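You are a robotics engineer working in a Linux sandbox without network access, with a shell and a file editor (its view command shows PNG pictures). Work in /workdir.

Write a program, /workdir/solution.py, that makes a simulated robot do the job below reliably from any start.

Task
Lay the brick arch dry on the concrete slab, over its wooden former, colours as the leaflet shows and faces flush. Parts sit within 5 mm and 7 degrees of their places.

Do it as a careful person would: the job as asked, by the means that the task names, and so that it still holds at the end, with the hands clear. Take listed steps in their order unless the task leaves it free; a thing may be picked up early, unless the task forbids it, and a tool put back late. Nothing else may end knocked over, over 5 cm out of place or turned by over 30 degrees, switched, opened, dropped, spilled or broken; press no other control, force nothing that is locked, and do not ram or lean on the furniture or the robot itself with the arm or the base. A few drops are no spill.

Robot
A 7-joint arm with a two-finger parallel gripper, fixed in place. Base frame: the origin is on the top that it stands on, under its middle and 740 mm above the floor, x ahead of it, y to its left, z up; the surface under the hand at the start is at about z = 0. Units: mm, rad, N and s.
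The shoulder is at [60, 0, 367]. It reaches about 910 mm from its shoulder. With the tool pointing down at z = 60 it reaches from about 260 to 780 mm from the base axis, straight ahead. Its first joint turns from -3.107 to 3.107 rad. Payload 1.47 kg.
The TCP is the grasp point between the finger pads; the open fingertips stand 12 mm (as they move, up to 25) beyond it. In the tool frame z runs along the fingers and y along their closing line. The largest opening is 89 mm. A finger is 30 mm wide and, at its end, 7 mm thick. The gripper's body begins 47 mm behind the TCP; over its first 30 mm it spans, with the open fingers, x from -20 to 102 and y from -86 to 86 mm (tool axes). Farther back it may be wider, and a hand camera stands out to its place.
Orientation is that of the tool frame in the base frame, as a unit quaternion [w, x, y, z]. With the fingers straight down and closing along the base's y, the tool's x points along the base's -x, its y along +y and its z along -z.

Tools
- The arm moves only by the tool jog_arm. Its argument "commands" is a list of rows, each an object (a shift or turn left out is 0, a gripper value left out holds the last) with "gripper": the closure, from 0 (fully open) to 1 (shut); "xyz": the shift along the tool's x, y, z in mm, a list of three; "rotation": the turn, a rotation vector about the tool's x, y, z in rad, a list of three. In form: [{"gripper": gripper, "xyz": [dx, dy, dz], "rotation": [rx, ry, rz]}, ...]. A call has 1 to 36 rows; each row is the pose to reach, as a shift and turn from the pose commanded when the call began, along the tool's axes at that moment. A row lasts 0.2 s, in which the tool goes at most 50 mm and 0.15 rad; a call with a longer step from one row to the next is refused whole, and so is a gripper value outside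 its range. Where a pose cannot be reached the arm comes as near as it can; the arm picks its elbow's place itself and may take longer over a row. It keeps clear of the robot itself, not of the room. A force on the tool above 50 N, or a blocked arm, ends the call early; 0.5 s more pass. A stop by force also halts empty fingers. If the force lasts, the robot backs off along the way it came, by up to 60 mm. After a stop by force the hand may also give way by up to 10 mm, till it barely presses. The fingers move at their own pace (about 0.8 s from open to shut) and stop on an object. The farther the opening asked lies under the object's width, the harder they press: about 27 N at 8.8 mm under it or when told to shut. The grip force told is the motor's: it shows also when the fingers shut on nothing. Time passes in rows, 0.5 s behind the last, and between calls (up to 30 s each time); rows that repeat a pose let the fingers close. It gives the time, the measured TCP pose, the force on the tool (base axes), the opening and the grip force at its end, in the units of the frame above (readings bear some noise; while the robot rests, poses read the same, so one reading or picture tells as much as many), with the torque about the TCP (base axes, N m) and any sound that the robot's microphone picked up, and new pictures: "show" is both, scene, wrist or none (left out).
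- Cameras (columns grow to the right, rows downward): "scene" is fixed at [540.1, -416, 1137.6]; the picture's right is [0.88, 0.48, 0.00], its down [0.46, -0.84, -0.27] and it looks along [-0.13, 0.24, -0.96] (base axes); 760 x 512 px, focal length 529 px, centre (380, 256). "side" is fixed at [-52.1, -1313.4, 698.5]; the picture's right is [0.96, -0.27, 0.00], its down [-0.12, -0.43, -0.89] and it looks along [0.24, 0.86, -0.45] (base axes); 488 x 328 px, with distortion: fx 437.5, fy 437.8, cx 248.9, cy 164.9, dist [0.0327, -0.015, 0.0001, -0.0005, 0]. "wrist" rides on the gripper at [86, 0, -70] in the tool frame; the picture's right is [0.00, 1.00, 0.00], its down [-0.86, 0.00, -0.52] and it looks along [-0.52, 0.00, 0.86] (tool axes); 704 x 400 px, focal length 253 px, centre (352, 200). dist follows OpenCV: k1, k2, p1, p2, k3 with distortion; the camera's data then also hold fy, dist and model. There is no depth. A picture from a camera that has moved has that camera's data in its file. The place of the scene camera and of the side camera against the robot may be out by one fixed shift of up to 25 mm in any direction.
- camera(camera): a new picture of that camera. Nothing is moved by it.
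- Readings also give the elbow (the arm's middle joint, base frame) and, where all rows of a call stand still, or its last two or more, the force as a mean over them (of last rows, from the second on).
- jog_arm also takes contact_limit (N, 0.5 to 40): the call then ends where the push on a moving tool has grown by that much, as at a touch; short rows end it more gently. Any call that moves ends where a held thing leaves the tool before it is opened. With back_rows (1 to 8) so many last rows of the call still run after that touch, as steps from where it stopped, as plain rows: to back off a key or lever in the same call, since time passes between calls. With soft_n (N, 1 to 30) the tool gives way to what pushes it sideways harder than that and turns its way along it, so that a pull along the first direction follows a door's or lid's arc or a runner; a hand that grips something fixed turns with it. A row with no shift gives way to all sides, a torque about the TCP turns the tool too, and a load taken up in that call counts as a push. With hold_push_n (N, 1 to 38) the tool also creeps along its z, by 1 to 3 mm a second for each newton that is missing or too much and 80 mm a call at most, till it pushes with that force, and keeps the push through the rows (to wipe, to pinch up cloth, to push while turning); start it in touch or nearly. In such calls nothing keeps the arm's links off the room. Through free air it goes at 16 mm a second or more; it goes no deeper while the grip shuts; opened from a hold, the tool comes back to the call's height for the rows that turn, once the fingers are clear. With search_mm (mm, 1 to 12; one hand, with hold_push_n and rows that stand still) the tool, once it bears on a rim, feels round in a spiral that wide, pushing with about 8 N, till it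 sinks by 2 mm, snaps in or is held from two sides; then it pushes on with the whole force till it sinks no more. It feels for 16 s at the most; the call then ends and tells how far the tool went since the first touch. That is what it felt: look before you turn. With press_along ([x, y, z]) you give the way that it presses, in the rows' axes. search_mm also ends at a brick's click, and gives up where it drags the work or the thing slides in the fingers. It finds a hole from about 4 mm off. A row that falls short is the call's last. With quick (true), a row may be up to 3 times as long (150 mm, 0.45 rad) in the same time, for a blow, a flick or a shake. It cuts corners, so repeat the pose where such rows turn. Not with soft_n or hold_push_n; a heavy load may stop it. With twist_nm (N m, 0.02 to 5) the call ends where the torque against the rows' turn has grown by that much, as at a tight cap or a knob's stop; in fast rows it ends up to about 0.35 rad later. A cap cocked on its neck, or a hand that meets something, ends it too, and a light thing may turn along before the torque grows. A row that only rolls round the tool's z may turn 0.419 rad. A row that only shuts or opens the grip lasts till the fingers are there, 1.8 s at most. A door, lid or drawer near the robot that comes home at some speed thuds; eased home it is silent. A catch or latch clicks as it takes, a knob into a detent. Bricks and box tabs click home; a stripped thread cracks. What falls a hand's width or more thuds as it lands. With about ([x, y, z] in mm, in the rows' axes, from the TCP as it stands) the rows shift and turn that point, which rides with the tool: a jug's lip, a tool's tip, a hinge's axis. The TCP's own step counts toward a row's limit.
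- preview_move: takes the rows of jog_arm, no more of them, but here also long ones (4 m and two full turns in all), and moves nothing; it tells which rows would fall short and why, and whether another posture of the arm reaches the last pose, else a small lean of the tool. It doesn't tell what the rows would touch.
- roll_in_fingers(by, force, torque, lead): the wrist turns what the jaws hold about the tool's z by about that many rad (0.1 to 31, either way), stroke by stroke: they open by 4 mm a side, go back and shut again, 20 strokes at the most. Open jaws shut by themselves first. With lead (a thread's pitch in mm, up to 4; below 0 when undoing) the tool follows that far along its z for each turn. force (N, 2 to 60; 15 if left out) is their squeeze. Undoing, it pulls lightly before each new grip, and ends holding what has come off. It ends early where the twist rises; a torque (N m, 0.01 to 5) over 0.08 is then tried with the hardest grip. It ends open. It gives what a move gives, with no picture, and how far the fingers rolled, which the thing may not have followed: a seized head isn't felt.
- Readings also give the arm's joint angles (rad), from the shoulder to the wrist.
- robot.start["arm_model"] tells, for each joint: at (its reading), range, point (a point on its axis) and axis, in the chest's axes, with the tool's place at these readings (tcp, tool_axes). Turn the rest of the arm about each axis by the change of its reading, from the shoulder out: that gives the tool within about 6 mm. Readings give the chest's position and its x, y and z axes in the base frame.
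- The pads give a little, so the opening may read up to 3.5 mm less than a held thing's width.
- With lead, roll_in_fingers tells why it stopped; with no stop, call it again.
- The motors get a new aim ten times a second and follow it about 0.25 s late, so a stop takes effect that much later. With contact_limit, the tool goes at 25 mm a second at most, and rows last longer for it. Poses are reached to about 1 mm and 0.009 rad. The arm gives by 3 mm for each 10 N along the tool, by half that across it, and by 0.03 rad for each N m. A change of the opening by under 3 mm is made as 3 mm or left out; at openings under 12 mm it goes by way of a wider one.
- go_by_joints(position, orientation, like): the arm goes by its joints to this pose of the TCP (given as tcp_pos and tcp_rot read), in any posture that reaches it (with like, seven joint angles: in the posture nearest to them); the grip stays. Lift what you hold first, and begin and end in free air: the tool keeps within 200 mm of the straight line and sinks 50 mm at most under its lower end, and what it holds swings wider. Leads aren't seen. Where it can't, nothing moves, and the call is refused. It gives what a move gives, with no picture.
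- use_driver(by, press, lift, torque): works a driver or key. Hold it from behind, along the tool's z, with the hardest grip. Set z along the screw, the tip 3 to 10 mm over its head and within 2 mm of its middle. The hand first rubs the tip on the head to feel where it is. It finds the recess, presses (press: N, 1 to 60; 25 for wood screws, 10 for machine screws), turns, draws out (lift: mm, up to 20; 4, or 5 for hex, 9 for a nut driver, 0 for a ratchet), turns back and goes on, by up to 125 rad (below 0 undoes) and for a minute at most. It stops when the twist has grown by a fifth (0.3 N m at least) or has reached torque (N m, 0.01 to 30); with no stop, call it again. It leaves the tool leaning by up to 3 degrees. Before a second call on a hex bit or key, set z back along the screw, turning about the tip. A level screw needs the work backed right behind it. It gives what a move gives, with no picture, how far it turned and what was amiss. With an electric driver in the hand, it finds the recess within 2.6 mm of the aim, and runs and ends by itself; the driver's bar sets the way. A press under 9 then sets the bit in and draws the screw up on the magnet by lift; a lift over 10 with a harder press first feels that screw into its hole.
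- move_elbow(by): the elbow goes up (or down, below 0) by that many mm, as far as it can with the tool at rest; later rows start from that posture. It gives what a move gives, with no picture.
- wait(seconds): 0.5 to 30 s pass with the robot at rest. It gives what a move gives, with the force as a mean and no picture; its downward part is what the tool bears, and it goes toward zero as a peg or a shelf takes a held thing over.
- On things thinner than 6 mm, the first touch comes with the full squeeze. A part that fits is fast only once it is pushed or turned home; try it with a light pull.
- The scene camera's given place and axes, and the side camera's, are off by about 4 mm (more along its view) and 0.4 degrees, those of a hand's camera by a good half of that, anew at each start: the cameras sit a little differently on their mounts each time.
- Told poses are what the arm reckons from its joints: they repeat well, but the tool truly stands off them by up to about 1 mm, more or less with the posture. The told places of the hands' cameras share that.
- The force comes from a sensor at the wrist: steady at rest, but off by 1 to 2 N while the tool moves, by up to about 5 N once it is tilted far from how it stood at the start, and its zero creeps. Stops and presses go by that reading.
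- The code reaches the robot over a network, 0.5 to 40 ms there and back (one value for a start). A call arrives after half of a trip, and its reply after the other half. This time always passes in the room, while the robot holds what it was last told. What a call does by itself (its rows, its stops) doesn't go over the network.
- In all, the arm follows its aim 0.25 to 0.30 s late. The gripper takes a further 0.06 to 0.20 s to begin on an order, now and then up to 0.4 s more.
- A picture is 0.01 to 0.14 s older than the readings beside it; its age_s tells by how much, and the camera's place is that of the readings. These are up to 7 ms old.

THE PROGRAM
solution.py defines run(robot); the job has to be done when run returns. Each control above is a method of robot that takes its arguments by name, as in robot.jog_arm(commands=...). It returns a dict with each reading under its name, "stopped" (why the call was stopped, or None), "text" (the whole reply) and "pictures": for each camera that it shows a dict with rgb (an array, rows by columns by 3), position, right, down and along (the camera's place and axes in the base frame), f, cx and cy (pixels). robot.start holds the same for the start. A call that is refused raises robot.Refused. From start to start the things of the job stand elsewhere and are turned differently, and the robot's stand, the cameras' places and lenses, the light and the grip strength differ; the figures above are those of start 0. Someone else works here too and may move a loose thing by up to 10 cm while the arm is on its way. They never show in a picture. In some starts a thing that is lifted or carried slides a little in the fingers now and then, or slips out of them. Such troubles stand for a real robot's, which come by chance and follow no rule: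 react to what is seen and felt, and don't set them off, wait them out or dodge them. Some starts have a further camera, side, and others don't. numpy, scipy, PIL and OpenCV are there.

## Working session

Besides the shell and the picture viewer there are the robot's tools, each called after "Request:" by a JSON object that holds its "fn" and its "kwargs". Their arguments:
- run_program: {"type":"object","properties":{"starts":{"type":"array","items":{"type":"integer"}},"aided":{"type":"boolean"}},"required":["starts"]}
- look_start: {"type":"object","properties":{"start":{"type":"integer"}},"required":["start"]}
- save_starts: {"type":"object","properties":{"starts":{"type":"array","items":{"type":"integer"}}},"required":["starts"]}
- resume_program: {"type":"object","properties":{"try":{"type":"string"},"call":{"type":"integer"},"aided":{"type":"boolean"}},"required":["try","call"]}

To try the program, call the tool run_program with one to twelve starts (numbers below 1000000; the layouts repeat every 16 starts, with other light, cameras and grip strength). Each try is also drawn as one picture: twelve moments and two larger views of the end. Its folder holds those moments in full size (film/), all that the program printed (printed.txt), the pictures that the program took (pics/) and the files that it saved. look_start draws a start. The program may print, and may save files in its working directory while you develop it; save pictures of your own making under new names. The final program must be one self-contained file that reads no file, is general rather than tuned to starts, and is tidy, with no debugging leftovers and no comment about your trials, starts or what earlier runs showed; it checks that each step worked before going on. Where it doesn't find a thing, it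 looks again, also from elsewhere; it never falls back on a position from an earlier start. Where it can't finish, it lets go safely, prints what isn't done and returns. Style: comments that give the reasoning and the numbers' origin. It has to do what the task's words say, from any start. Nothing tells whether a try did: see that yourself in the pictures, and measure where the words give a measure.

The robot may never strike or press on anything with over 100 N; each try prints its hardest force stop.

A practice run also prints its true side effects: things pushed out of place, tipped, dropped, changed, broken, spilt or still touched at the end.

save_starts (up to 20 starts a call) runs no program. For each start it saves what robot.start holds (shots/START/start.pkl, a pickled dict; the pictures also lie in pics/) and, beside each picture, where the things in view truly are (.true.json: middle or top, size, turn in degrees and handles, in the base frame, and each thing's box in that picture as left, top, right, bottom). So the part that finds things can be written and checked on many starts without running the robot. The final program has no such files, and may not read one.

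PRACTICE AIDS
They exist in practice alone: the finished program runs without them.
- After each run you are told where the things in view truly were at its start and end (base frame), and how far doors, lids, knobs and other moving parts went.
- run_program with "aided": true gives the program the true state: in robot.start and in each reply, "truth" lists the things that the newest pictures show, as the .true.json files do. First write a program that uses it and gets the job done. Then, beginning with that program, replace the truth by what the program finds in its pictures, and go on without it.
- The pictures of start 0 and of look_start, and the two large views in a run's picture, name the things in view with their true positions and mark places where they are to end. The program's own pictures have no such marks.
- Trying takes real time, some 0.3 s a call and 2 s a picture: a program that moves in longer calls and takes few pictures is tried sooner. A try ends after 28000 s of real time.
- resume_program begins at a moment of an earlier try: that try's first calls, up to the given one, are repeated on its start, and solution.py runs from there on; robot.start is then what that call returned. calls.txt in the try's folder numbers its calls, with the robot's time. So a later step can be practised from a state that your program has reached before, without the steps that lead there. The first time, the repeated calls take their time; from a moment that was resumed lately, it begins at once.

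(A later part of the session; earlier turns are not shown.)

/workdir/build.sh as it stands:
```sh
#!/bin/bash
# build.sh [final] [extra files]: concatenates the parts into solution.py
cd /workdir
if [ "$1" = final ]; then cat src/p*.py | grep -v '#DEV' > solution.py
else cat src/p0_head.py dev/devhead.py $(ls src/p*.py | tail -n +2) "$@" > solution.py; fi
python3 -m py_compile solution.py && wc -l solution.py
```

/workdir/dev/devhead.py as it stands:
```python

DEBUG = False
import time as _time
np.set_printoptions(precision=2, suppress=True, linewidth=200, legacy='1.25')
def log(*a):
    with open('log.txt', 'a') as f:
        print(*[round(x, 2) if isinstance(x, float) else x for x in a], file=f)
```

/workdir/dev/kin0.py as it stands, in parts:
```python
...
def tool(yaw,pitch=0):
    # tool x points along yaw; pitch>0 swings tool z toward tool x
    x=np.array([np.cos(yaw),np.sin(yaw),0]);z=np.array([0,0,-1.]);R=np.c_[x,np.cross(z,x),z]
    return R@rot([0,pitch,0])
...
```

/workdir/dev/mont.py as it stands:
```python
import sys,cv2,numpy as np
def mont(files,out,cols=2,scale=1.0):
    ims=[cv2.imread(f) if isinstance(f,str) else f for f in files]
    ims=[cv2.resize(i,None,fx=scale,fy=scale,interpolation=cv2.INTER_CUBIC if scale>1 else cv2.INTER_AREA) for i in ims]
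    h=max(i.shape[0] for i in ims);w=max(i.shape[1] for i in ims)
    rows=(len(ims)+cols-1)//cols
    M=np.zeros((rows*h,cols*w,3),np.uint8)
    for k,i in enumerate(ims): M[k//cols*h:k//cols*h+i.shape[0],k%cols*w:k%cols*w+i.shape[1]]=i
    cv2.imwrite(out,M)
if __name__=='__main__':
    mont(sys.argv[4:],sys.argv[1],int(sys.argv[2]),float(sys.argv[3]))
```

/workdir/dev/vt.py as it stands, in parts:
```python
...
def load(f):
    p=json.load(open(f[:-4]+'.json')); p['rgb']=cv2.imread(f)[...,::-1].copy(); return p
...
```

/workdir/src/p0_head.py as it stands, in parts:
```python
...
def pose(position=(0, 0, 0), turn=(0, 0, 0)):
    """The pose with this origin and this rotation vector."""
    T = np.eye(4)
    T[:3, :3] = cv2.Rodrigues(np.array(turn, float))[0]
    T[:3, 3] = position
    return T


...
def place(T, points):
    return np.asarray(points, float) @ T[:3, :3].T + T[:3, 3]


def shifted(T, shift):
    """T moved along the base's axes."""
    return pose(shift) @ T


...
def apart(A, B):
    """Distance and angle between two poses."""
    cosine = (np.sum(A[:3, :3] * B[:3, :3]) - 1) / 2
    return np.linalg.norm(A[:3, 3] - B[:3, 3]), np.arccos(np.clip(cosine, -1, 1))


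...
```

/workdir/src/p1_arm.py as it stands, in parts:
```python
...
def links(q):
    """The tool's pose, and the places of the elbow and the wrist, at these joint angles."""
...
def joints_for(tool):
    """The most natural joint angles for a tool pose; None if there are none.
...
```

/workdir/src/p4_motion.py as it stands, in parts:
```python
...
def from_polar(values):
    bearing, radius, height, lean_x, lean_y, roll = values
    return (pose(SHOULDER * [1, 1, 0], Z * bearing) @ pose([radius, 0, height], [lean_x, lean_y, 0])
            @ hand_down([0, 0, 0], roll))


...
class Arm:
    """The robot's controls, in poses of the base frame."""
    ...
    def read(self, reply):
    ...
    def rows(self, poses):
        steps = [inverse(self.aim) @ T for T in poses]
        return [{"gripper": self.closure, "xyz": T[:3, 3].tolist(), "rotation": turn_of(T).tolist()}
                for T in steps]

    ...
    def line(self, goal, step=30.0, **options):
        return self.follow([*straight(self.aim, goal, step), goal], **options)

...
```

```bash
cd /workdir; grep -v "^    jog" runs/008_start0/log.txt | head -50; echo; grep -v "^    jog" runs/008_start1/log.txt | head -60; tail -2 runs/008_start0/log.txt
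```

```text
start 1786.04
slab [364.29 -68.67  21.93] [-0.    0.    0.78] mount [0.45 0.27 2.79] [2.61 1.05 3.07] 17 leaflet [375.71 281.55  50.87] 0.95
found 16 missing
MOVE 0 wooden former [  21.58 -224.27  103.53] -> [364.29 -68.66 124.93] cost 0.0 w 44.0 lean 0.05 0.01 real 1858.72
  refit wooden former [  22.23 -222.98  103.27] moved [ 0.66  1.29 -0.26] 0.2 match 0.97 0.99 True
  held [-0.3   0.15 -1.  ] [ 0.12 -0.73  0.25] match 0.91
  cannot put True False
  held [-0.02  0.1   0.04] [-0.09  0.22 -0.01] match 0.92
  held [ 0.01  0.04 -0.05] [ 0.01 -0.22 -0.04] match 0.96
  held [-0.04  0.02  0.01] [-0.    0.23 -0.01] match 0.96
  held [ 0.03 -0.03 -0.03] [ 0.03 -0.18  0.02] match 0.96
  at [-0.17 -0.09  1.9 ] 0.0
  refit wooden former [-237.11 -301.74  103.35] moved [-0.07 -0.3  -1.54] 0.0 match 0.97 0.99 True
  LAID []
MOVE 0 wooden former [-237.11 -301.74  103.35] -> [364.29 -68.66 124.93] cost 0.0 w 44.0 lean 0.02 0.01 real 1906.17
  refit wooden former [-236.47 -303.51  103.4 ] moved [ 0.65 -1.76  0.05] 0.06 match 0.97 0.99 True
  held [ 0.66  1.01 -1.11] [ 0.27 -0.68  0.02] match 0.93
  cannot put True False
  held [ 0.02 -0.09 -0.02] [ 0.08 -0.11  0.02] match 0.93
  held [ 0.05  0.06 -0.06] [-0.01 -0.01 -0.04] match 0.97
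  held [ 0.03  0.01 -0.01] [ 0.   -0.07  0.  ] match 0.97
  held [-0.01  0.03 -0.01] [-0.01  0.05 -0.01] match 0.96
  at [0.2  0.01 1.71] 1.69
  refit wooden former [-237.02 -302.36  103.3 ] moved [-0.17 -1.25 -1.4 ] 1.66 match 0.97 0.99 True
  LAID []
MOVE 0 wooden former [-237.02 -302.36  103.3 ] -> [364.29 -68.66 124.93] cost 0.0 w 44.0 lean 0.01 0.01 real 1957.0
  preview [-1.41 -0.06 -0.94  2.38 -0.05  0.78 -0.74] would fall short: row 13, 14, 15, 16, 17, 18 (row 13: the arm would meet the robot's body; short by 0.0 mm and 0.471 rad; another posture of the arm reaches the last pose)
  rehearsal failed True True
MOVE 0 wooden former [-237.02 -302.36  103.3 ] -> [364.29 -68.66 124.93] cost 0.0 w 44.0 lean 0.01 0.01 real 1960.6
  refit wooden former [-236.81 -302.42  103.35] moved [ 0.21 -0.06  0.05] 0.03 match 0.97 0.99 True
  held [-0.27  0.23 -1.03] [ 0.32 -0.39  0.02] match 0.89
  cannot put True False
  held [-0.02  0.23 -0.06] [-0.15 -0.11 -0.12] match 0.92
  held [-0.03 -0.09  0.03] [0.04 0.05 0.05] match 0.95
  held [ 0.02 -0.   -0.02] [ 0.02 -0.09 -0.  ] match 0.95
  held [0.05 0.02 0.03] [-0.03 -0.13 -0.  ] match 0.96
  at [0.62 0.39 1.5 ] 0.0
  refit wooden former [-237.48 -300.82  103.26] moved [-0.66 -0.28 -1.24] 0.0 match 0.97 0.99 True
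  LAID []
MOVE 0 wooden former [-237.48 -300.82  103.26] -> [364.29 -68.66 124.93] cost 0.0 w 44.0 lean 0.01 0.01 real 1996.98
  refit wooden former [-237.52 -300.89  103.4 ] moved [-0.04 -0.07  0.14] 0.02 match 0.97 0.99 True
  held [-0.05  0.09 -0.99] [ 0.   -0.8   0.07] match 0.93
  cannot put True False
  held [-0.01 -0.01 -0.02] [-0.   -0.09  0.01] match 0.92
  held [-0.02 -0.04  0.03] [0.04 0.24 0.  ] match 0.97
  held [ 0.03 -0.03  0.01] [ 0.01 -0.04  0.03] match 0.97
  held [-0. -0.  0.] [-0.   -0.04  0.02] match 0.97
  at [0.05 0.08 1.37] 0.0
  refit wooden former [-237.21 -302.32  103.21] moved [-0.2  -1.16 -1.16] 0.0 match 0.97 0.99 True
  LAID []

start 1787.57
slab [305.86 110.6   21.23] [ 0.    0.   -1.57] mount [-2.18 -1.48  2.87] [2.74 3.51 2.38] 18 leaflet [ 52.81 448.83  50.81] 0.92
found 16 missing
MOVE 0 wooden former [ 198.09 -271.08  103.15] -> [305.77 110.47 124.23] cost 0.0 w 44.0 lean 0.02 0.09 real 1857.26
  refit wooden former [ 197.61 -271.41  103.09] moved [-0.47 -0.33 -0.06] 0.04 match 0.97 0.99 True
  held [-0.33  0.35 -1.21] [ 0.17 -0.64 -0.19] match 0.94
  cannot put True False
  held [ 0.52 -0.19  0.38] [0.19 0.28 0.04] match 0.86
  held [-0.39 -0.02 -0.32] [ 0.02 -0.51 -0.  ] match 0.97
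  held [ 0.01  0.06 -0.02] [-0.04  0.03 -0.02] match 0.98
  held [-0.02  0.01  0.03] [-0.01  0.16  0.  ] match 0.96
  at [-0.19  0.52  1.23] 0.73
  refit wooden former [  75.4  -385.93  103.38] moved [ 0.3   0.18 -0.85] 0.73 match 0.97 0.99 True
  LAID []
MOVE 0 wooden former [  75.4  -385.93  103.38] -> [305.77 110.47 124.23] cost 0.0 w 44.0 lean 0.0 0.09 real 1908.34
  refit wooden former [  75.37 -385.88  103.37] moved [-0.03  0.05 -0.01] 0.0 match 0.97 0.99 True
  held [ 0.13 -0.36 -0.92] [-0.3  -0.66 -0.02] match 0.94
  cannot put True False
  held [-0.05 -0.03  0.03] [ 0.04  0.31 -0.03] match 0.95
  held [ 0.05 -0.05 -0.07] [ 0.04 -0.14  0.  ] match 0.96
  held [ 0.04  0.03 -0.02] [-0.03 -0.18 -0.  ] match 0.96
  held [-0.02  0.01 -0.02] [-0.03  0.1   0.01] match 0.96
  at [-0.02 -0.07  2.38] 1.99
  refit wooden former [  74.84 -387.83  103.36] moved [ 0.32 -1.55 -2.02] 2.01 match 0.97 0.99 True
  LAID []
MOVE 0 wooden former [  74.84 -387.83  103.36] -> [305.77 110.47 124.23] cost 0.0 w 44.0 lean 0.01 0.09 real 1950.58
  refit wooden former [  75.   -387.59  103.36] moved [ 0.16  0.24 -0.  ] 0.13 match 0.97 0.99 True
  MISHAP None
MOVE 0 wooden former [  75.   -387.59  103.36] -> [305.77 110.47 124.23] cost 0.0 w 44.0 lean 0.02 0.09 real 1963.57
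  preview [-2.64 -0.3   1.09  2.46  0.36  0.86  2.85] would fall short: row 18, 19, 20, 21, 22, 23, 24, 25, 26, 27, 28, 29, 30, 31, 32, 33, 34, 35 (row 18: joint 1, 7 at its end (1 is at the shoulder); short by 10.0 mm and 2.409 rad; another posture of the arm reaches the last pose)
  rehearsal failed True True
MOVE 0 wooden former [  75.   -387.59  103.36] -> [305.77 110.47 124.23] cost 0.06 w 44.0 lean 10.0 9.93 real 1964.87
  preview [-2.64 -0.3   1.09  2.46  0.36  0.86  2.85] would fall short: row 16, 17, 18, 19, 20, 21, 22, 23, 24, 25, 26 (row 16: joint 2, 7 at its end (1 is at the shoulder); short by 37.0 mm and 2.827 rad; another posture of the arm reaches the last pose)
  rehearsal failed True True
MOVE 0 wooden former [  75.   -387.59  103.36] -> [305.77 110.47 124.23] cost 0.06 w 44.0 lean 10.0 9.93 real 1966.16
  preview [-2.64 -0.3   1.09  2.46  0.36  0.86  2.85] would fall short: row 30, 33, 34, 35 (row 30: the arm would meet the robot's body; short by 24.0 mm and 0.017 rad; another posture of the arm reaches the last pose)
  rehearsal failed True True
MOVE 0 wooden former [  75.   -387.59  103.36] -> [305.77 110.47 124.23] cost 0.06 w 44.0 lean 10.0 9.93 real 1967.35
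  preview [-2.64 -0.3   1.09  2.46  0.36  0.86  2.85] would fall short: row 3, 4, 5, 6, 18, 19, 20, 21, 22, 23, 24, 25 (row 3: joint 1, 7 at its end (1 is at the shoulder); short by 4.0 mm and 0.035 rad; another posture of the arm reaches the last pose)
  rehearsal failed True True
MOVE 0 wooden former [  75.   -387.59  103.36] -> [305.77 110.47 124.23] cost 0.06 w 44.0 lean 10.0 9.93 real 1968.2
  preview [-2.64 -0.3   1.09  2.46  0.36  0.86  2.85] would fall short: row 18, 19, 20, 21, 22, 23, 24, 25, 26, 27, 28, 29, 30, 31, 32, 33, 34, 35 (row 18: joint 1, 7 at its end (1 is at the shoulder); short by 22.0 mm and 2.461 rad; another posture of the arm reaches the last pose)
  rehearsal failed True True
MOVE 0 wooden former [  75.   -387.59  103.36] -> [305.77 110.47 124.23] cost 0.24 w 44.0 lean 20.0 19.93 real 1969.57
  preview [-2.64 -0.3   1.09  2.46  0.36  0.86  2.85] would fall short: row 30, 33, 34, 35 (row 30: the arm would meet the robot's body; short by 19.0 mm and 0.017 rad; another posture of the arm reaches the last pose)
  rehearsal failed True True
MOVE 0 wooden former [  75.   -387.59  103.36] -> [305.77 110.47 124.23] cost 0.24 w 44.0 lean 20.0 19.93 real 1970.74
  preview [-2.64 -0.3   1.09  2.46  0.36  0.86  2.85] would fall short: row 18, 19, 20, 21, 22, 23, 24, 25, 26, 27, 28 (row 18: joint 2, 7 at its end (1 is at the shoulder); short by 37.0 mm and 2.862 rad; another posture of the arm reaches the last pose)
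  rehearsal failed True True
MOVE 0 wooden former [  75.   -387.59  103.36] -> [305.77 110.47 124.23] cost 0.24 w 44.0 lean 20.0 19.93 real 1972.06
  preview [-2.64 -0.3   1.09  2.46  0.36  0.86  2.85] would fall short: row 18, 19, 20, 21, 22, 23, 24, 25, 26, 27, 28, 29, 30, 31, 32, 33, 34, 35 (row 18: joint 1, 7 at its end (1 is at the shoulder); short by 22.0 mm and 2.478 rad; another posture of the arm reaches the last pose)
  rehearsal failed True True
MOVE 0 wooden former [  75.   -387.59  103.36] -> [305.77 110.47 124.23] cost 0.24 w 44.0 lean 20.0 19.93 real 1973.47
  preview [-2.64 -0.3   1.09  2.46  0.36  0.86  2.85] would fall short: row 4, 5, 6, 7, 8, 9, 10, 11, 12, 13 (row 4: joint 1, 7 at its end (1 is at the shoulder); short by 8.0 mm and 0.087 rad; another posture of the arm reaches the last pose)
  rehearsal failed True True
MOVE 0 wooden former [  75.   -387.59  103.36] -> [305.77 110.47 124.23] cost 0.57 w 44.0 lean 30.0 29.93 real 1974.54
  preview [-2.64 -0.3   1.09  2.46  0.36  0.86  2.85] would fall short: row 29, 33, 34, 35 (row 29: the arm would meet the robot's body; short by 12.0 mm and 0.017 rad; another posture of the arm reaches the last pose)
  rehearsal failed True True
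MOVE 0 wooden former [  75.   -387.59  103.36] -> [305.77 110.47 124.23] cost 0.57 w 44.0 lean 30.0 29.93 real 1976.03
  preview [-2.64 -0.3   1.09  2.46  0.36  0.86  2.85] would fall short: row 20, 21, 22, 23, 24, 25, 26, 27, 28, 29, 30 (row 20: joint 2, 7 at its end (1 is at the shoulder); short by 45.0 mm and 2.827 rad; another posture of the arm reaches the last pose)
  rehearsal failed True True
end 3310.47 97.71
```

```bash
cd /workdir; grep "^    jog" runs/008_start1/log.txt | awk '{print}' | cut -c1-150 | head -90
```

```text
    jog 1.6 5 [ 441.3 -139.5  369.9] err [-0.2 -0.4 -0.1] 2.0 F [ 0.2 -0.1  0. ] w 88.9 elb 218 
    jog 6.3 20 [  26.7 -378.3  361. ] err [-0.19  0.17  0.14] 3.65 F [ 0.  -0.1  0. ] w 88.9 elb 47 
    jog 8.4 7 [ 190.6 -356.6  360.8] err [ 0.66  0.4  -0.06] 3.6 F [ 0.  -0.1  0.2] w 88.9 elb 69 
    jog 10.8 9 [ 351.6 -244.3  360.7] err [ 0.57 -0.1  -0.16] 3.38 F [ 0.  -0.1  0.2] w 88.9 elb 111 
    jog 12.9 7 [426.5 -98.2 361.3] err [-0.47  0.13  0.44] 2.31 F [ 0.2 -0.1  0.3] w 88.9 elb 145 
    jog 15.7 9 [426.6  97.8 361.6] err [-0.37 -0.53  0.74] 6.56 F [ 0.2 -0.1  0.5] w 88.9 elb 133 
    jog 17.8 7 [351.1 243.6 361.1] err [ 0.07 -0.6   0.24] 5.3 F [ 0.1 -0.3  0. ] w 88.9 elb 131 
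    jog 20.2 9 [189.6 356.7 361.5] err [-0.34 -0.3   0.64] 3.01 F [ 0.1 -0.1  0.2] w 88.9 elb 154 
    jog 22.3 7 [ 26.5 378.1 361. ] err [-0.39 -0.37  0.14] 3.98 F [ 0.1  0.  -0.1] w 88.9 elb 135 
    jog 24.8 9 [ 60.6 589.6 376.7] err [0.6  0.09 0.03] 7.24 F [-0.1  0.   0.2] w 88.9 elb 37 
    jog 27.8 12 [355.5 510.3 376.7] err [ 0.75 -0.23  0.03] 3.07 F [0.2 0.2 0.4] w 88.9 elb 21 
    jog 30.7 11 [543.3 337.6 376.4] err [ 0.4  -0.53 -0.27] 8.19 F [0.1 0.1 0.9] w 88.9 elb 10 
    jog 37.6 31 [ 473.9 -416.6  376.7] err [-2.95  0.25  0.03] 6.09 F [0.  0.2 0.7] w 88.9 elb 2 
    jog 38.6 2 [ 475.5 -415.8  376.4] err [-1.35  1.05 -0.27] 9.47 F [-0.3  0.1  0.8] w 88.9 elb 1 
    jog 41.8 13 [ 212.2 -569.4  376.8] err [-0.38  0.02  0.13] 3.13 F [-0.3  0.1  0.2] w 88.9 elb 4 
    jog 52.1 36 [338.7 184.  322.3] err [-0.09  0.1   0.59] 3.31 F [-0.1  0.   0.2] w 88.9 elb 64 
    jog 54.7 10 [262.  222.3 314.2] err [ 0.29  0.04 -0.21] 3.67 F [0. 0. 0.] w 88.9 elb 79 
    jog 57.9 13 [343.6  -3.6 315.6] err [ 0.38 -0.23 -0.18] 2.62 F [-0.1 -0.1 -0.4] w 88.9 elb 13 
    jog 63.2 23 [414.1 157.  314.9] err [-0.2  -0.15  0.49] 4.68 F [ 0.1 -0.1  0.4] w 88.9 elb 29 
    jog 68.8 23 [247.3 211.6 316.2] err [-0.3  -0.61  0.42] 3.89 F [-0.1  0.1  0.7] w 88.9 elb 109 
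    jog 72.0 13 [360.8   0.2 314.4] err [ 0.66 -0.13 -0.01] 5.5 F [-0.1  0.   0.1] w 88.9 elb 9 
    jog 92.2 31 [ 198.8 -271.2  231.2] err [ 0.73 -0.09 -0.38] 7.73 F [0.1 0.  0.4] w 62.8 elb 218 
    jog 93.3 2 [ 197.7 -271.6  216.2] err [ 0.08 -0.18 -0.32] 6.32 F [0.  0.2 0.3] w 62.8 elb 213 
    jog 96.7 5 [ 197.9 -271.5  151.6] err [ 0.28 -0.08  0.08] 2.58 F [0.  0.  0.2] w 62.8 elb 191 
    jog 97.9 1 [ 197.8 -271.4  151.6] err [0.04 0.06 0.04] 3.25 F [-0.6  0.9  0.1] w 44.1 elb 191 
    jog 99.9 7 [ 197.8 -271.2  201.1] err [ 0.18  0.22 -0.42] 3.29 F [ 0.1  0.1 -3.4] w 44.1 elb 207 
    jog 107.8 36 [308.1 107.6 249.3] err [ 1.04 -0.03 -0.7 ] 3.41 F [-0.3  0.  -3.3] w 44.1 elb 65 
    jog 108.8 2 [305.5 109.9 250.2] err [-0.05 -0.47  0.2 ] 6.37 F [ 0.1  0.  -3.4] w 44.1 elb 63 
    jog 112.1 5 [305.  109.7 309.7] err [-0.53 -0.43 -0.4 ] 2.05 F [ 0.1  0.3 -3.2] w 44.1 elb 71 
    jog 118.6 28 [  75.9 -386.5  249. ] err [ 0.96 -0.69 -1.  ] 3.26 F [-0.1  0.1 -3.1] w 44.1 elb 59 
    jog 122.2 5 [  76.3 -385.2  179.5] err [ 1.32  0.55 -0.81] 1.21 F [-0.1  0.3 -3.3] w 44.1 elb 9 
    jog 124.0 3 [  75.2 -385.4  157. ] err [ 0.2   0.38 -0.31] 12.3 F [-0.1  0.1 -3.1] w 44.1 elb 19 
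    jog 125.7 5 [  75.  -386.3  152.8] err [ 0.01 -0.3  -0.05] 10.07 F [-0.1  0.2 -3.1] w 44.1 elb 25 
    jog 127.3 6 [  75.4 -386.2  151.6] err [ 0.41 -0.2   1.25] 12.77 F [-0.2  0.  -3.2] w 44.1 elb 29 stopped in row 6: the force on the tool changed 
    jog 128.5 1 [  75.5 -386.3  151.7] err [ 0.1 -0.1  0.1] 0.0 F [0.  0.1 0.4] w 58.5 elb 29 
    jog 130.7 8 [  75.  -385.8  231.9] err [-0.67  0.22  0.25] 0.0 F [0.2 0.1 0.3] w 58.5 elb 51 
    jog 131.9 2 [  75.  -385.8  231.7] err [-0.4   0.13 -0.11] 4.05 F [0.1 0.2 0.3] w 62.4 elb 51 
    jog 133.0 2 [  75.5 -386.   217. ] err [ 0.13 -0.12  0.2 ] 4.07 F [0.  0.2 0.4] w 62.4 elb 41 
    jog 136.4 5 [  76.  -386.   151.8] err [ 0.63 -0.12 -0.  ] 2.92 F [-0.1  0.1  0.4] w 62.4 elb 31 
    jog 137.6 1 [  76.  -385.8  151.8] err [ 0.32  0.14 -0.  ] 1.45 F [-0.3  0.4  0.5] w 44.1 elb 27 
    jog 139.6 7 [  75.1 -385.8  202.2] err [-0.27  0.08  0.4 ] 2.92 F [ 0.1  0.2 -3.4] w 44.1 elb 33 
    jog 147.5 36 [310.3 103.3 249.5] err [ 0.09  0.01 -0.5 ] 6.97 F [ 0.   0.2 -3.2] w 44.1 elb 47 
    jog 148.7 3 [305.3 110.2 249.2] err [ 0.2  -0.15 -0.8 ] 3.02 F [-0.3  0.2 -3.2] w 44.1 elb 51 
    jog 152.0 5 [304.9 110.4 309.7] err [-0.3   0.13  0.1 ] 1.51 F [ 0.2  0.2 -3.2] w 44.1 elb 55 
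    jog 160.1 36 [  81.2 -384.7  251.2] err [1.23 0.1  0.77] 2.97 F [ 0.2  0.2 -3.2] w 44.1 elb 73 
    jog 161.1 2 [  74.7 -386.   250.2] err [ 0.11 -0.12  0.2 ] 5.62 F [ 0.   0.4 -3.1] w 44.1 elb 72 
    jog 164.7 5 [  74.3 -385.3  180.5] err [-0.26  0.37  0.13] 24.0 F [-0.3  0.  -3.2] w 44.1 elb 12 
    jog 166.7 3 [  74.4 -385.3  157.7] err [-0.13  0.21  0.42] 32.31 F [ 0.   0.2 -3.4] w 44.1 elb 24 
    jog 168.4 5 [  74.4 -386.2  152.7] err [-0.11 -0.61 -0.09] 34.79 F [ 0.   0.1 -3.2] w 44.1 elb 32 
    jog 169.6 6 [  74.6 -385.4  152.8] err [0.09 0.19 2.51] 34.79 F [-0.2  0.2 -3.3] w 44.1 elb 31 stopped in row 3: the force on the tool changed by 
    jog 170.6 1 [  74.6 -385.6  152.9] err [ 0.  -0.2  0.1] 0.0 F [-0.1  0.2  0.3] w 58.5 elb 31 
    jog 172.8 8 [  74.1 -385.1  233.3] err [-0.14 -0.61  0.46] 0.0 F [0.1 0.3 0.2] w 58.5 elb 68 
    jog 174.6 2 [  75.2 -388.6  231.9] err [ 0.38 -0.76  0.11] 6.62 F [-0.1  0.4  0.3] w 62.4 elb 62 
    jog 182.5 36 [  75.2 -387.9  216.7] err [ 0.24 -0.31 -0.12] 5.51 F [0.  0.2 0.3] w 62.4 elb 57 
    jog 183.5 2 [  74.8 -387.6  216.6] err [-0.16 -0.01 -0.19] 8.49 F [0.  0.2 0.3] w 62.4 elb 61 
    jog 185.7 5 [  74.9 -386.2  176.1] err [-0.08  1.39 24.31] 4.21 F [0.1 0.3 0.4] w 62.4 elb 50 
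    jog 190.4 5 [  74.9 -386.4  236.8] err [ 0.12 -0.07  0.7 ] 0.0 F [0.  0.2 0.2] w 62.4 elb 1 
```

```bash
cd /workdir; head -20 runs/008_start1/calls.txt | cut -c1-300; ls runs/008_start1; python3 -c "
import pickle
s=pickle.load(open('shots/0/start.pkl','rb'))
print(s['arm_model']); print(s['text'])"
```

```text
1 1.6 s jog_arm
2 6.3 s jog_arm
3 6.3 s camera
4 8.4 s jog_arm
5 8.4 s camera
6 10.8 s jog_arm
7 10.9 s camera
8 12.9 s jog_arm
9 12.9 s camera
10 15.7 s jog_arm
11 15.8 s camera
12 17.8 s jog_arm
13 17.8 s camera
14 20.2 s jog_arm
15 20.3 s camera
16 22.3 s jog_arm
17 22.3 s camera
18 24.8 s jog_arm
19 24.8 s camera
20 27.8 s jog_arm
calls.txt
film
film.png
log.txt
pics
printed.txt
solution.py
world.pkl
{'at': [1.23883, -0.54035, -0.75381, 2.28621, -0.37559, 1.28753, -2.47016], 'range': [[-3.05433, 3.05433], [-2.02458, 2.05949], [-3.05433, 3.05433], [-0.05236, 3.15905], [-3.05433, 3.05433], [-1.65806, 3.10669], [-3.05433, 3.05433]], 'point': [[60.0, 0.0, 0.0], [60.0, 0.0, 0.0], [10.9, -142.5, 251.3], [55.6, -123.2, 271.0], [346.6, 71.5, 244.5], [346.6, 71.5, 244.5], [406.2, 118.7, 147.5]], 'axis': [[0.0, 0.0, 1.0], [-0.9454, 0.3258, 0.0], [-0.1676, -0.4864, 0.8575], [-0.498, 0.7925, 0.3521], [0.7522, 0.5968, -0.2794], [-0.6216, 0.7833, -0.0001], [0.0001, -0.0001, -1.0]], 'slides': [False, False, False, False, False, False, False], 'tcp': [406.2, 118.7, -2.3], 'tool_axes': [[-1.0, 0.0006, -0.0001], [0.0006, 1.0, -0.0001], [0.0001, -0.0001, -1.0]]}
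t: 0.0
tcp_pos: [406.3, 119.0, 364.6]
tcp_rot: [0.0, 0.0, 1.0, 0.0]
force: [0.0, 0.0, 0.0]
torque: [0.0, 0.0, 0.0]
grip_width: 88.8
grip_force: 0.0
joint angles: [1.239, -0.541, -0.754, 2.286, -0.375, 1.288, -2.47]
elbow: [55.9, -123.0, 638.2]
chest position: [-0.1, -0.0, 367.0]
chest axes: [[1.0, 0.0004, 0.0], [-0.0004, 1.0, 0.0], [0.0, 0.0, 1.0]]
```

```bash
cd /workdir; ls runs/008_start1/film; python3 -c "
import cv2
a=cv2.imread('runs/008_start1/film.png'); print(a.shape)"
```

```text
00_0s.png
01_13s.png
02_28s.png
03_52s.png
04_63s.png
05_85s.png
06_108s.png
07_126s.png
08_147s.png
09_170s.png
10_192s.png
11_214s.png
(1000, 1280, 3)
```

View /workdir/runs/008_start1/film.png

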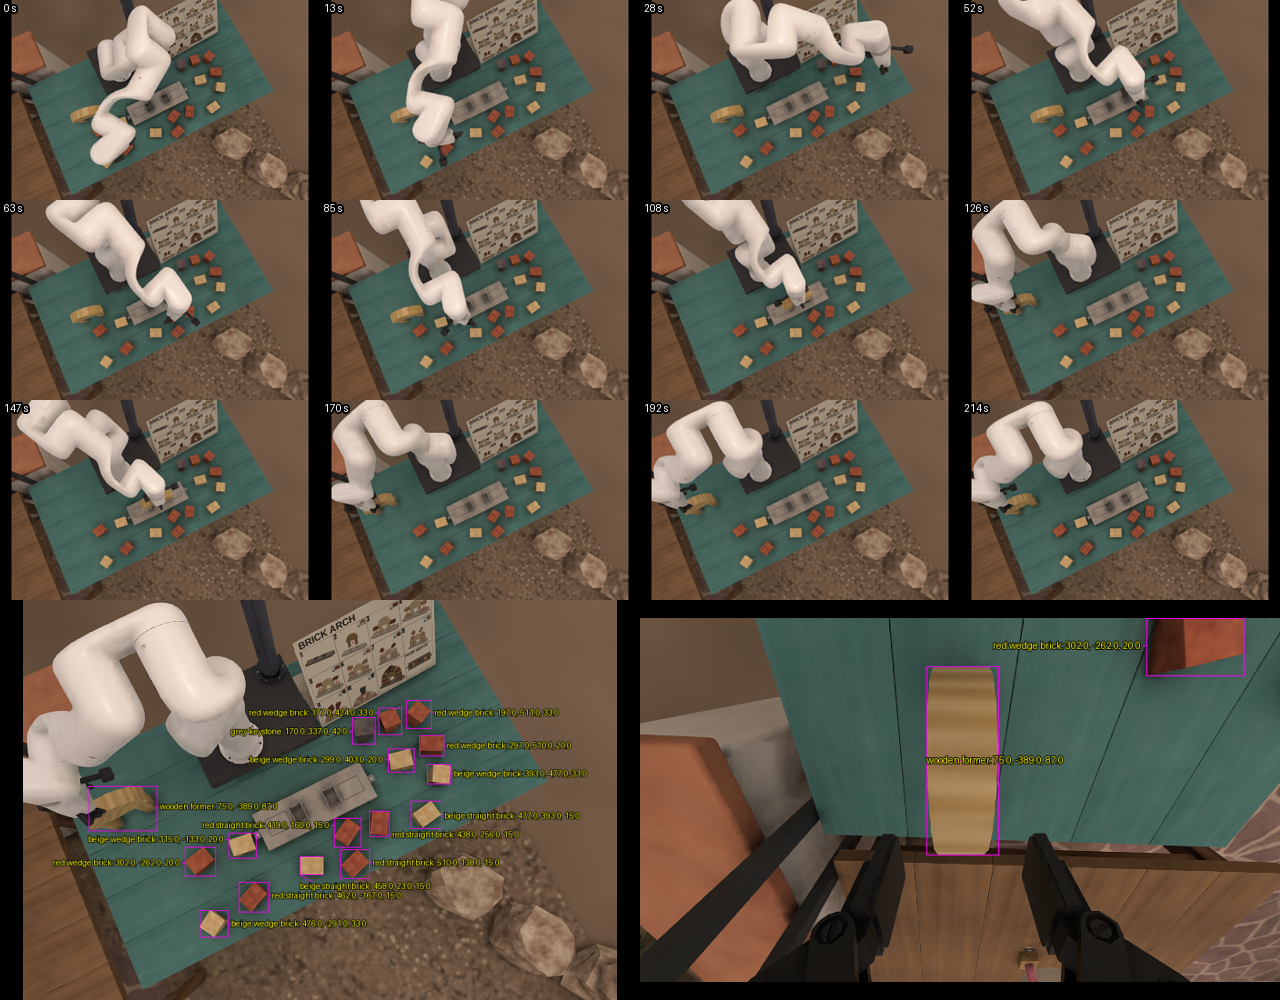

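```bash
cd /workdir; cat > dev/exp1.py <<'EOF'


def run(robot):
    arm = Arm(robot)
    def gbj(q):
        T = links(q)[0]
        x, y, z, w = Rotation.from_matrix(T[:3, :3]).as_quat()
        t0, q0 = arm.time, arm.joints
        try:
            r = robot.go_by_joints(position=T[:3, 3].tolist(), orientation=[w, x, y, z], like=q.tolist())
        except robot.Refused as e:
            log('refused', q0, q, e); return False
        arm.read(r); arm.aim = T
        log('gbj dt', arm.time - t0, 'dq', abs(q - q0).max(), 'q', q, 'jerr', arm.joints - q, 'err', arm.tool[:3, 3] - T[:3, 3], apart(arm.tool, T)[1] * 1000, r['stopped'])
        return r
    r = gbj(joints_for(shifted(arm.tool, Z * 10)))
    log(r['text'])
    def prev(poses, name):
        r = robot.preview_move(commands=arm.rows(poses))
        log(name, r['text'][:300].replace('\n', ' '))
    for (b, rad, roll) in [(0, 400, 0), (0, 400, 1.5), (-1.0, 400, 1.5), (-1.55, 386, 2.7), (-1.55, 386, -2.7), (-1.55, 386, 3.1), (-1.55, 386, 0), (0, 600, 0), (1.2, 700, 0), (-1.2, 700, 0), (0, 280, 0), (0, 280, 2.5), (0, 280, -2.5), (0, 200, 0), (0, 200, 1.57)]:
        T = from_polar([b, rad, 370, 0, 0, roll])
        q = joints_for(T)
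        if q is None:
            log('noik', b, rad, roll); continue
        if gbj(q):
            prev([shifted(T, -Z * d) for d in range(30, 361, 30)], f'  down {b} {rad} {roll}')
    # back-to-back jog after go_by_joints: is the commanded pose the asked one?
    arm.line(shifted(arm.aim, Z * 10))
    r = robot.preview_move(commands=arm.rows([shifted(arm.aim, Z * 10)])); log({k: v for k, v in r.items() if k != 'pictures'})
EOF
./build.sh dev/exp1.py
```

```text
1852 solution.py
```

Request:
{"fn": "run_program", "kwargs": {"starts": [1], "aided": true}}

```text
start 1: the program ran to its end; ended at 54 s after 29 calls; force stops 0; side effects: none; picture: runs/009_start1/film.png
truly, at the start (base frame, mm): wooden former middle [197.0, -271.0, 87.0], turned 84.0 degrees; red straight brick middle [510.0, 138.0, 15.0], turned -74.0 degrees; red straight brick middle [419.0, 160.0, 15.0], turned -62.0 degrees; beige straight brick middle [458.0, 23.0, 15.0], turned 64.0 degrees; beige straight brick middle [477.0, 393.0, 15.0], turned -82.0 degrees; red straight brick middle [462.0, -167.0, 15.0], turned -68.0 degrees; red straight brick middle [438.0, 256.0, 15.0], turned -33.0 degrees; beige wedge brick middle [315.0, -133.0, 20.0], turned 85.0 degrees; beige wedge brick middle [299.0, 403.0, 20.0], turned 73.0 degrees; red wedge brick middle [302.0, -262.0, 20.0], turned 106.0 degrees; red wedge brick middle [297.0, 510.0, 20.0], turned 57.0 degrees; beige wedge brick middle [476.0, -291.0, 33.0], turned -60.0 degrees; beige wedge brick middle [393.0, 477.0, 33.0], turned 148.0 degrees; red wedge brick middle [197.0, 511.0, 33.0], turned 25.0 degrees; red wedge brick middle [177.0, 424.0, 33.0], turned 84.0 degrees; grey keystone middle [170.0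, 337.0, 42.0], turned 73.0 degrees
truly, at the end (base frame, mm): wooden former middle [197.0, -271.0, 87.0], turned 84.0 degrees; red straight brick middle [510.0, 138.0, 15.0], turned -74.0 degrees; red straight brick middle [419.0, 160.0, 15.0], turned -62.0 degrees; beige straight brick middle [458.0, 23.0, 15.0], turned 64.0 degrees; beige straight brick middle [477.0, 393.0, 15.0], turned -82.0 degrees; red straight brick middle [462.0, -167.0, 15.0], turned -68.0 degrees; red straight brick middle [438.0, 256.0, 15.0], turned -33.0 degrees; beige wedge brick middle [315.0, -133.0, 20.0], turned 85.0 degrees; beige wedge brick middle [299.0, 403.0, 20.0], turned 73.0 degrees; red wedge brick middle [302.0, -262.0, 20.0], turned 106.0 degrees; red wedge brick middle [297.0, 510.0, 20.0], turned 57.0 degrees; beige wedge brick middle [476.0, -291.0, 33.0], turned -60.0 degrees; beige wedge brick middle [393.0, 477.0, 33.0], turned 148.0 degrees; red wedge brick middle [197.0, 511.0, 33.0], turned 25.0 degrees; red wedge brick middle [177.0, 424.0, 33.0], turned 84.0 degrees; grey keystone middle [170.0, 337.0, 42.0], turned 73.0 degrees
```

```bash
cd /workdir; cat runs/009_start1/log.txt | cut -c1-330
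```

```text
gbj dt 2.5 dq 1.57 q [-0.29 -0.2  -0.06  2.29 -0.01  1.05  2.8 ] jerr [-0.01  0.    0.01 -0.    0.01  0.   -0.  ] err [ 0.2 -0.3 -0.8] 7.48 None
t: 2.5
tcp_pos: [441.7, -139.4, 312.9]
tcp_rot: [-0.001, 0.002, 1.0, 0.003]
force: [0.2, -0.1, 0.1]
torque: [0.04, 0.02, -0.01]
grip_width: 88.9
grip_force: 0.0
joint angles: [-0.305, -0.192, -0.044, 2.286, -0.005, 1.049, 2.798]
elbow: [55.0, -1.1, 665.2]
chest position: [-0.1, 0.0, 366.8]
chest axes: [[1.0, 0.0, 0.0], [0.0, 1.0, 0.0], [0.0, 0.0, 1.0]]
gbj dt 4.0 dq 2.79 q [ 0.06 -0.26 -0.05  2.19 -0.01  1.21  0.01] jerr [ 0.01  0.   -0.   -0.   -0.   -0.    0.  ] err [ 0.4 -0.1  0.1] 3.46 None
  down 0 400 0 every row is in reach
gbj dt 2.5 dq 1.5 q [ 0.04 -0.26 -0.04  2.19 -0.01  1.21 -1.49] jerr [ 0.03 -0.   -0.03  0.   -0.01 -0.    0.01] err [-0.1 -0.  -0.3] 4.84 None
  down 0 400 1.5 every row is in reach
gbj dt 2.7 dq 1.03 q [-0.96 -0.26 -0.04  2.19 -0.01  1.21 -1.49] jerr [ 0.01 -0.   -0.    0.   -0.   -0.   -0.  ] err [ 0.98  0.89 -0.4 ] 5.84 None
  down -1.0 400 1.5 every row is in reach
gbj dt 2.2 dq 1.22 q [-1.58 -0.31  0.02  2.23  0.01  1.22 -2.71] jerr [ 0.07 -0.   -0.07  0.   -0.02 -0.    0.02] err [0.07 0.72 0.3 ] 3.63 None
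  down -1.55 386 2.7 every row is in reach
gbj dt 6.8 dq 5.4 q [-1.52 -0.31 -0.02  2.23 -0.01  1.22  2.71] jerr [ 0.01 -0.   -0.01  0.   -0.   -0.    0.  ] err [ 0.97  0.52 -0.3 ] 2.0 None
  down -1.55 386 -2.7 every row is in reach
gbj dt 7.1 dq 5.56 q [-0.72 -0.42 -0.71  2.22 -0.28  1.26 -2.85] jerr [ 0.05 -0.02 -0.04  0.   -0.03  0.01  0.02] err [0.37 0.52 0.3 ] 3.0 None
  down -1.55 386 3.1 every row is in reach
gbj dt 4.8 dq 2.84 q [-1.5  -0.31 -0.04  2.23 -0.01  1.22  0.01] jerr [ 0.05 -0.   -0.05  0.   -0.01 -0.    0.01] err [ 0.67  0.12 -0.2 ] 2.71 None
  down -1.55 386 0 every row is in reach
gbj dt 2.4 dq 1.41 q [-0.03  0.44  0.05  1.33 -0.02  1.37  0.01] jerr [ 0.    0.    0.   -0.01  0.    0.01  0.  ] err [0.3 1.1 0.2] 2.83 None
  down 0 600 0 every row is in reach
noik 1.2 700 0
noik -1.2 700 0
gbj dt 2.2 dq 1.19 q [ 0.02 -0.69 -0.02  2.51 -0.01  1.32  0.01] jerr [-0.01 -0.    0.01  0.    0.   -0.   -0.  ] err [-0.1  0.6 -0.4] 5.66 None
  down 0 280 0 every row is in reach
gbj dt 3.6 dq 2.5 q [ 0.01 -0.69 -0.01  2.51 -0.01  1.32 -2.49] jerr [ 0.04 -0.   -0.04  0.   -0.02  0.    0.02] err [0.3 0.1 0.1] 2.37 None
  down 0 280 2.5 every row is in reach
gbj dt 6.3 dq 4.96 q [-0.01 -0.69  0.01  2.51  0.01  1.32  2.49] jerr [ 0.01  0.   -0.01 -0.   -0.01  0.    0.01] err [-0.  -0.1  0. ] 2.37 None
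  down 0 280 -2.5 every row is in reach
gbj dt 3.7 dq 2.49 q [ 0.02 -1.03 -0.01  2.67 -0.01  1.5   0.01] jerr [ 0. -0. -0. -0.  0. -0. -0.] err [0.1 0.1 0.5] 4.47 None
  down 0 200 0 every row is in reach
gbj dt 2.6 dq 1.57 q [ 0.01 -1.02 -0.01  2.67 -0.01  1.5  -1.56] jerr [ 0. -0. -0. -0. -0. -0.  0.] err [0.3 0.2 0.3] 2.89 None
  down 0 200 1.57 every row is in reach
    jog 54.4 2 [260.    0.1 380.1] err [0.  0.1 0.1] 2.85 F [0.1 0.  0. ] w 88.9 elb 2 
{'stopped': None, 'text': 'every row is in reach', 'every row is in reach': '', 'truth': [{'name': 'wooden former', 'centre': [197.0, -271.0, 87.0], 'size': [169.0, 44.0, 175.0], 'yaw': 84.0, 'tilt': 0, 'foot_top_z': [0.0, 175.0]}, {'name': 'red straight brick', 'centre': [510.0, 138.0, 15.0], 'size': [68.0, 50.0, 30.0], 'yaw': 
```

```bash
cd /workdir
cat > dev/t7.py <<'EOF'
exec(open('/workdir/dev/pt.py').read().split("if __name__=='__main__'")[0])
T=links(np.array([-2.64,-0.3,1.09,2.46,0.36,0.86,2.85]))[0]
for z in (236,200,176,151):
    t=shifted(T,Z*(z-T[2,3])); q=joints_for(t); print(q, links(q)[1:], np.linalg.norm(links(q)[1][:2]-[-98,160]), place(t,[118,0,-100]))
T=links(np.array([-1.41,-0.06,-0.94,2.38,-0.05,0.78,-0.74]))[0]
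for a in (0,1.5,2.6,-2.6,3.14):
    t=T@pose(turn=Z*a); q=joints_for(t); print(a,q, links(q)[1:], place(t,[118,0,-100]))
EOF
cd dev; python3 t7.py; cd ..; python3 dev/mont.py v/a.png 2 1.0 runs/008_start1/film/09_170s.png runs/008_start1/film/10_192s.png
```

```text
[-2.65 -0.3   1.1   2.46  0.36  0.86  2.85] (array([137.77, -11.01, 654.12]), array([  92.43, -314.36,  483.13])) 291.25564337432763 [  69.03 -269.86  336.36]
[-2.87 -0.25  1.35  2.5   0.37  0.73  2.85] (array([131.46, -33.32, 654.03]), array([  92.43, -314.36,  447.13])) 300.0411898269883 [  69.03 -269.86  300.36]
[ 0.03  0.22 -1.53  2.52  0.37  0.65  2.85] (array([126.75, -50.78, 652.61]), array([  92.43, -314.36,  423.13])) 308.1203745061484 [  69.03 -269.86  276.36]
[-0.31  0.21 -1.18  2.53  0.38  0.57  2.85] (array([121.51, -70.87, 649.49]), array([  92.43, -314.36,  398.13])) 318.56634281777957 [  69.03 -269.86  251.36]
0 [-2.53 -0.04  0.17  2.38  0.03  0.78 -0.8 ] (array([ 31.59, -31.13, 661.67]), array([-180.19, -242.35,  477.68])) [-235.68 -416.33  334.81]
1.5 [-2.46 -0.04  0.11  2.38  0.02  0.78  0.7 ] (array([ 31.11, -30.65, 661.67]), array([-180.33, -242.21,  477.68])) [-353.   -306.28  332.75]
2.6 [-2.54 -0.04  0.18  2.38  0.03  0.78  1.8 ] (array([ 31.67, -31.21, 661.67]), array([-180.17, -242.37,  477.68])) [-295.74 -197.05  330.19]
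-2.6 [ 2.88 -0.07  1.04  2.38  0.1   0.78  2.83] (array([ 42.64, -42.28, 661.14]), array([-177.22, -245.61,  477.74])) [-174.09 -197.48  329.85]
3.14 [-2.31 -0.04 -0.04  2.38  0.02  0.78  2.35] (array([ 30.04, -29.59, 661.67]), array([-180.62, -241.9 ,  477.67])) [-235.04 -180.39  329.65]
```

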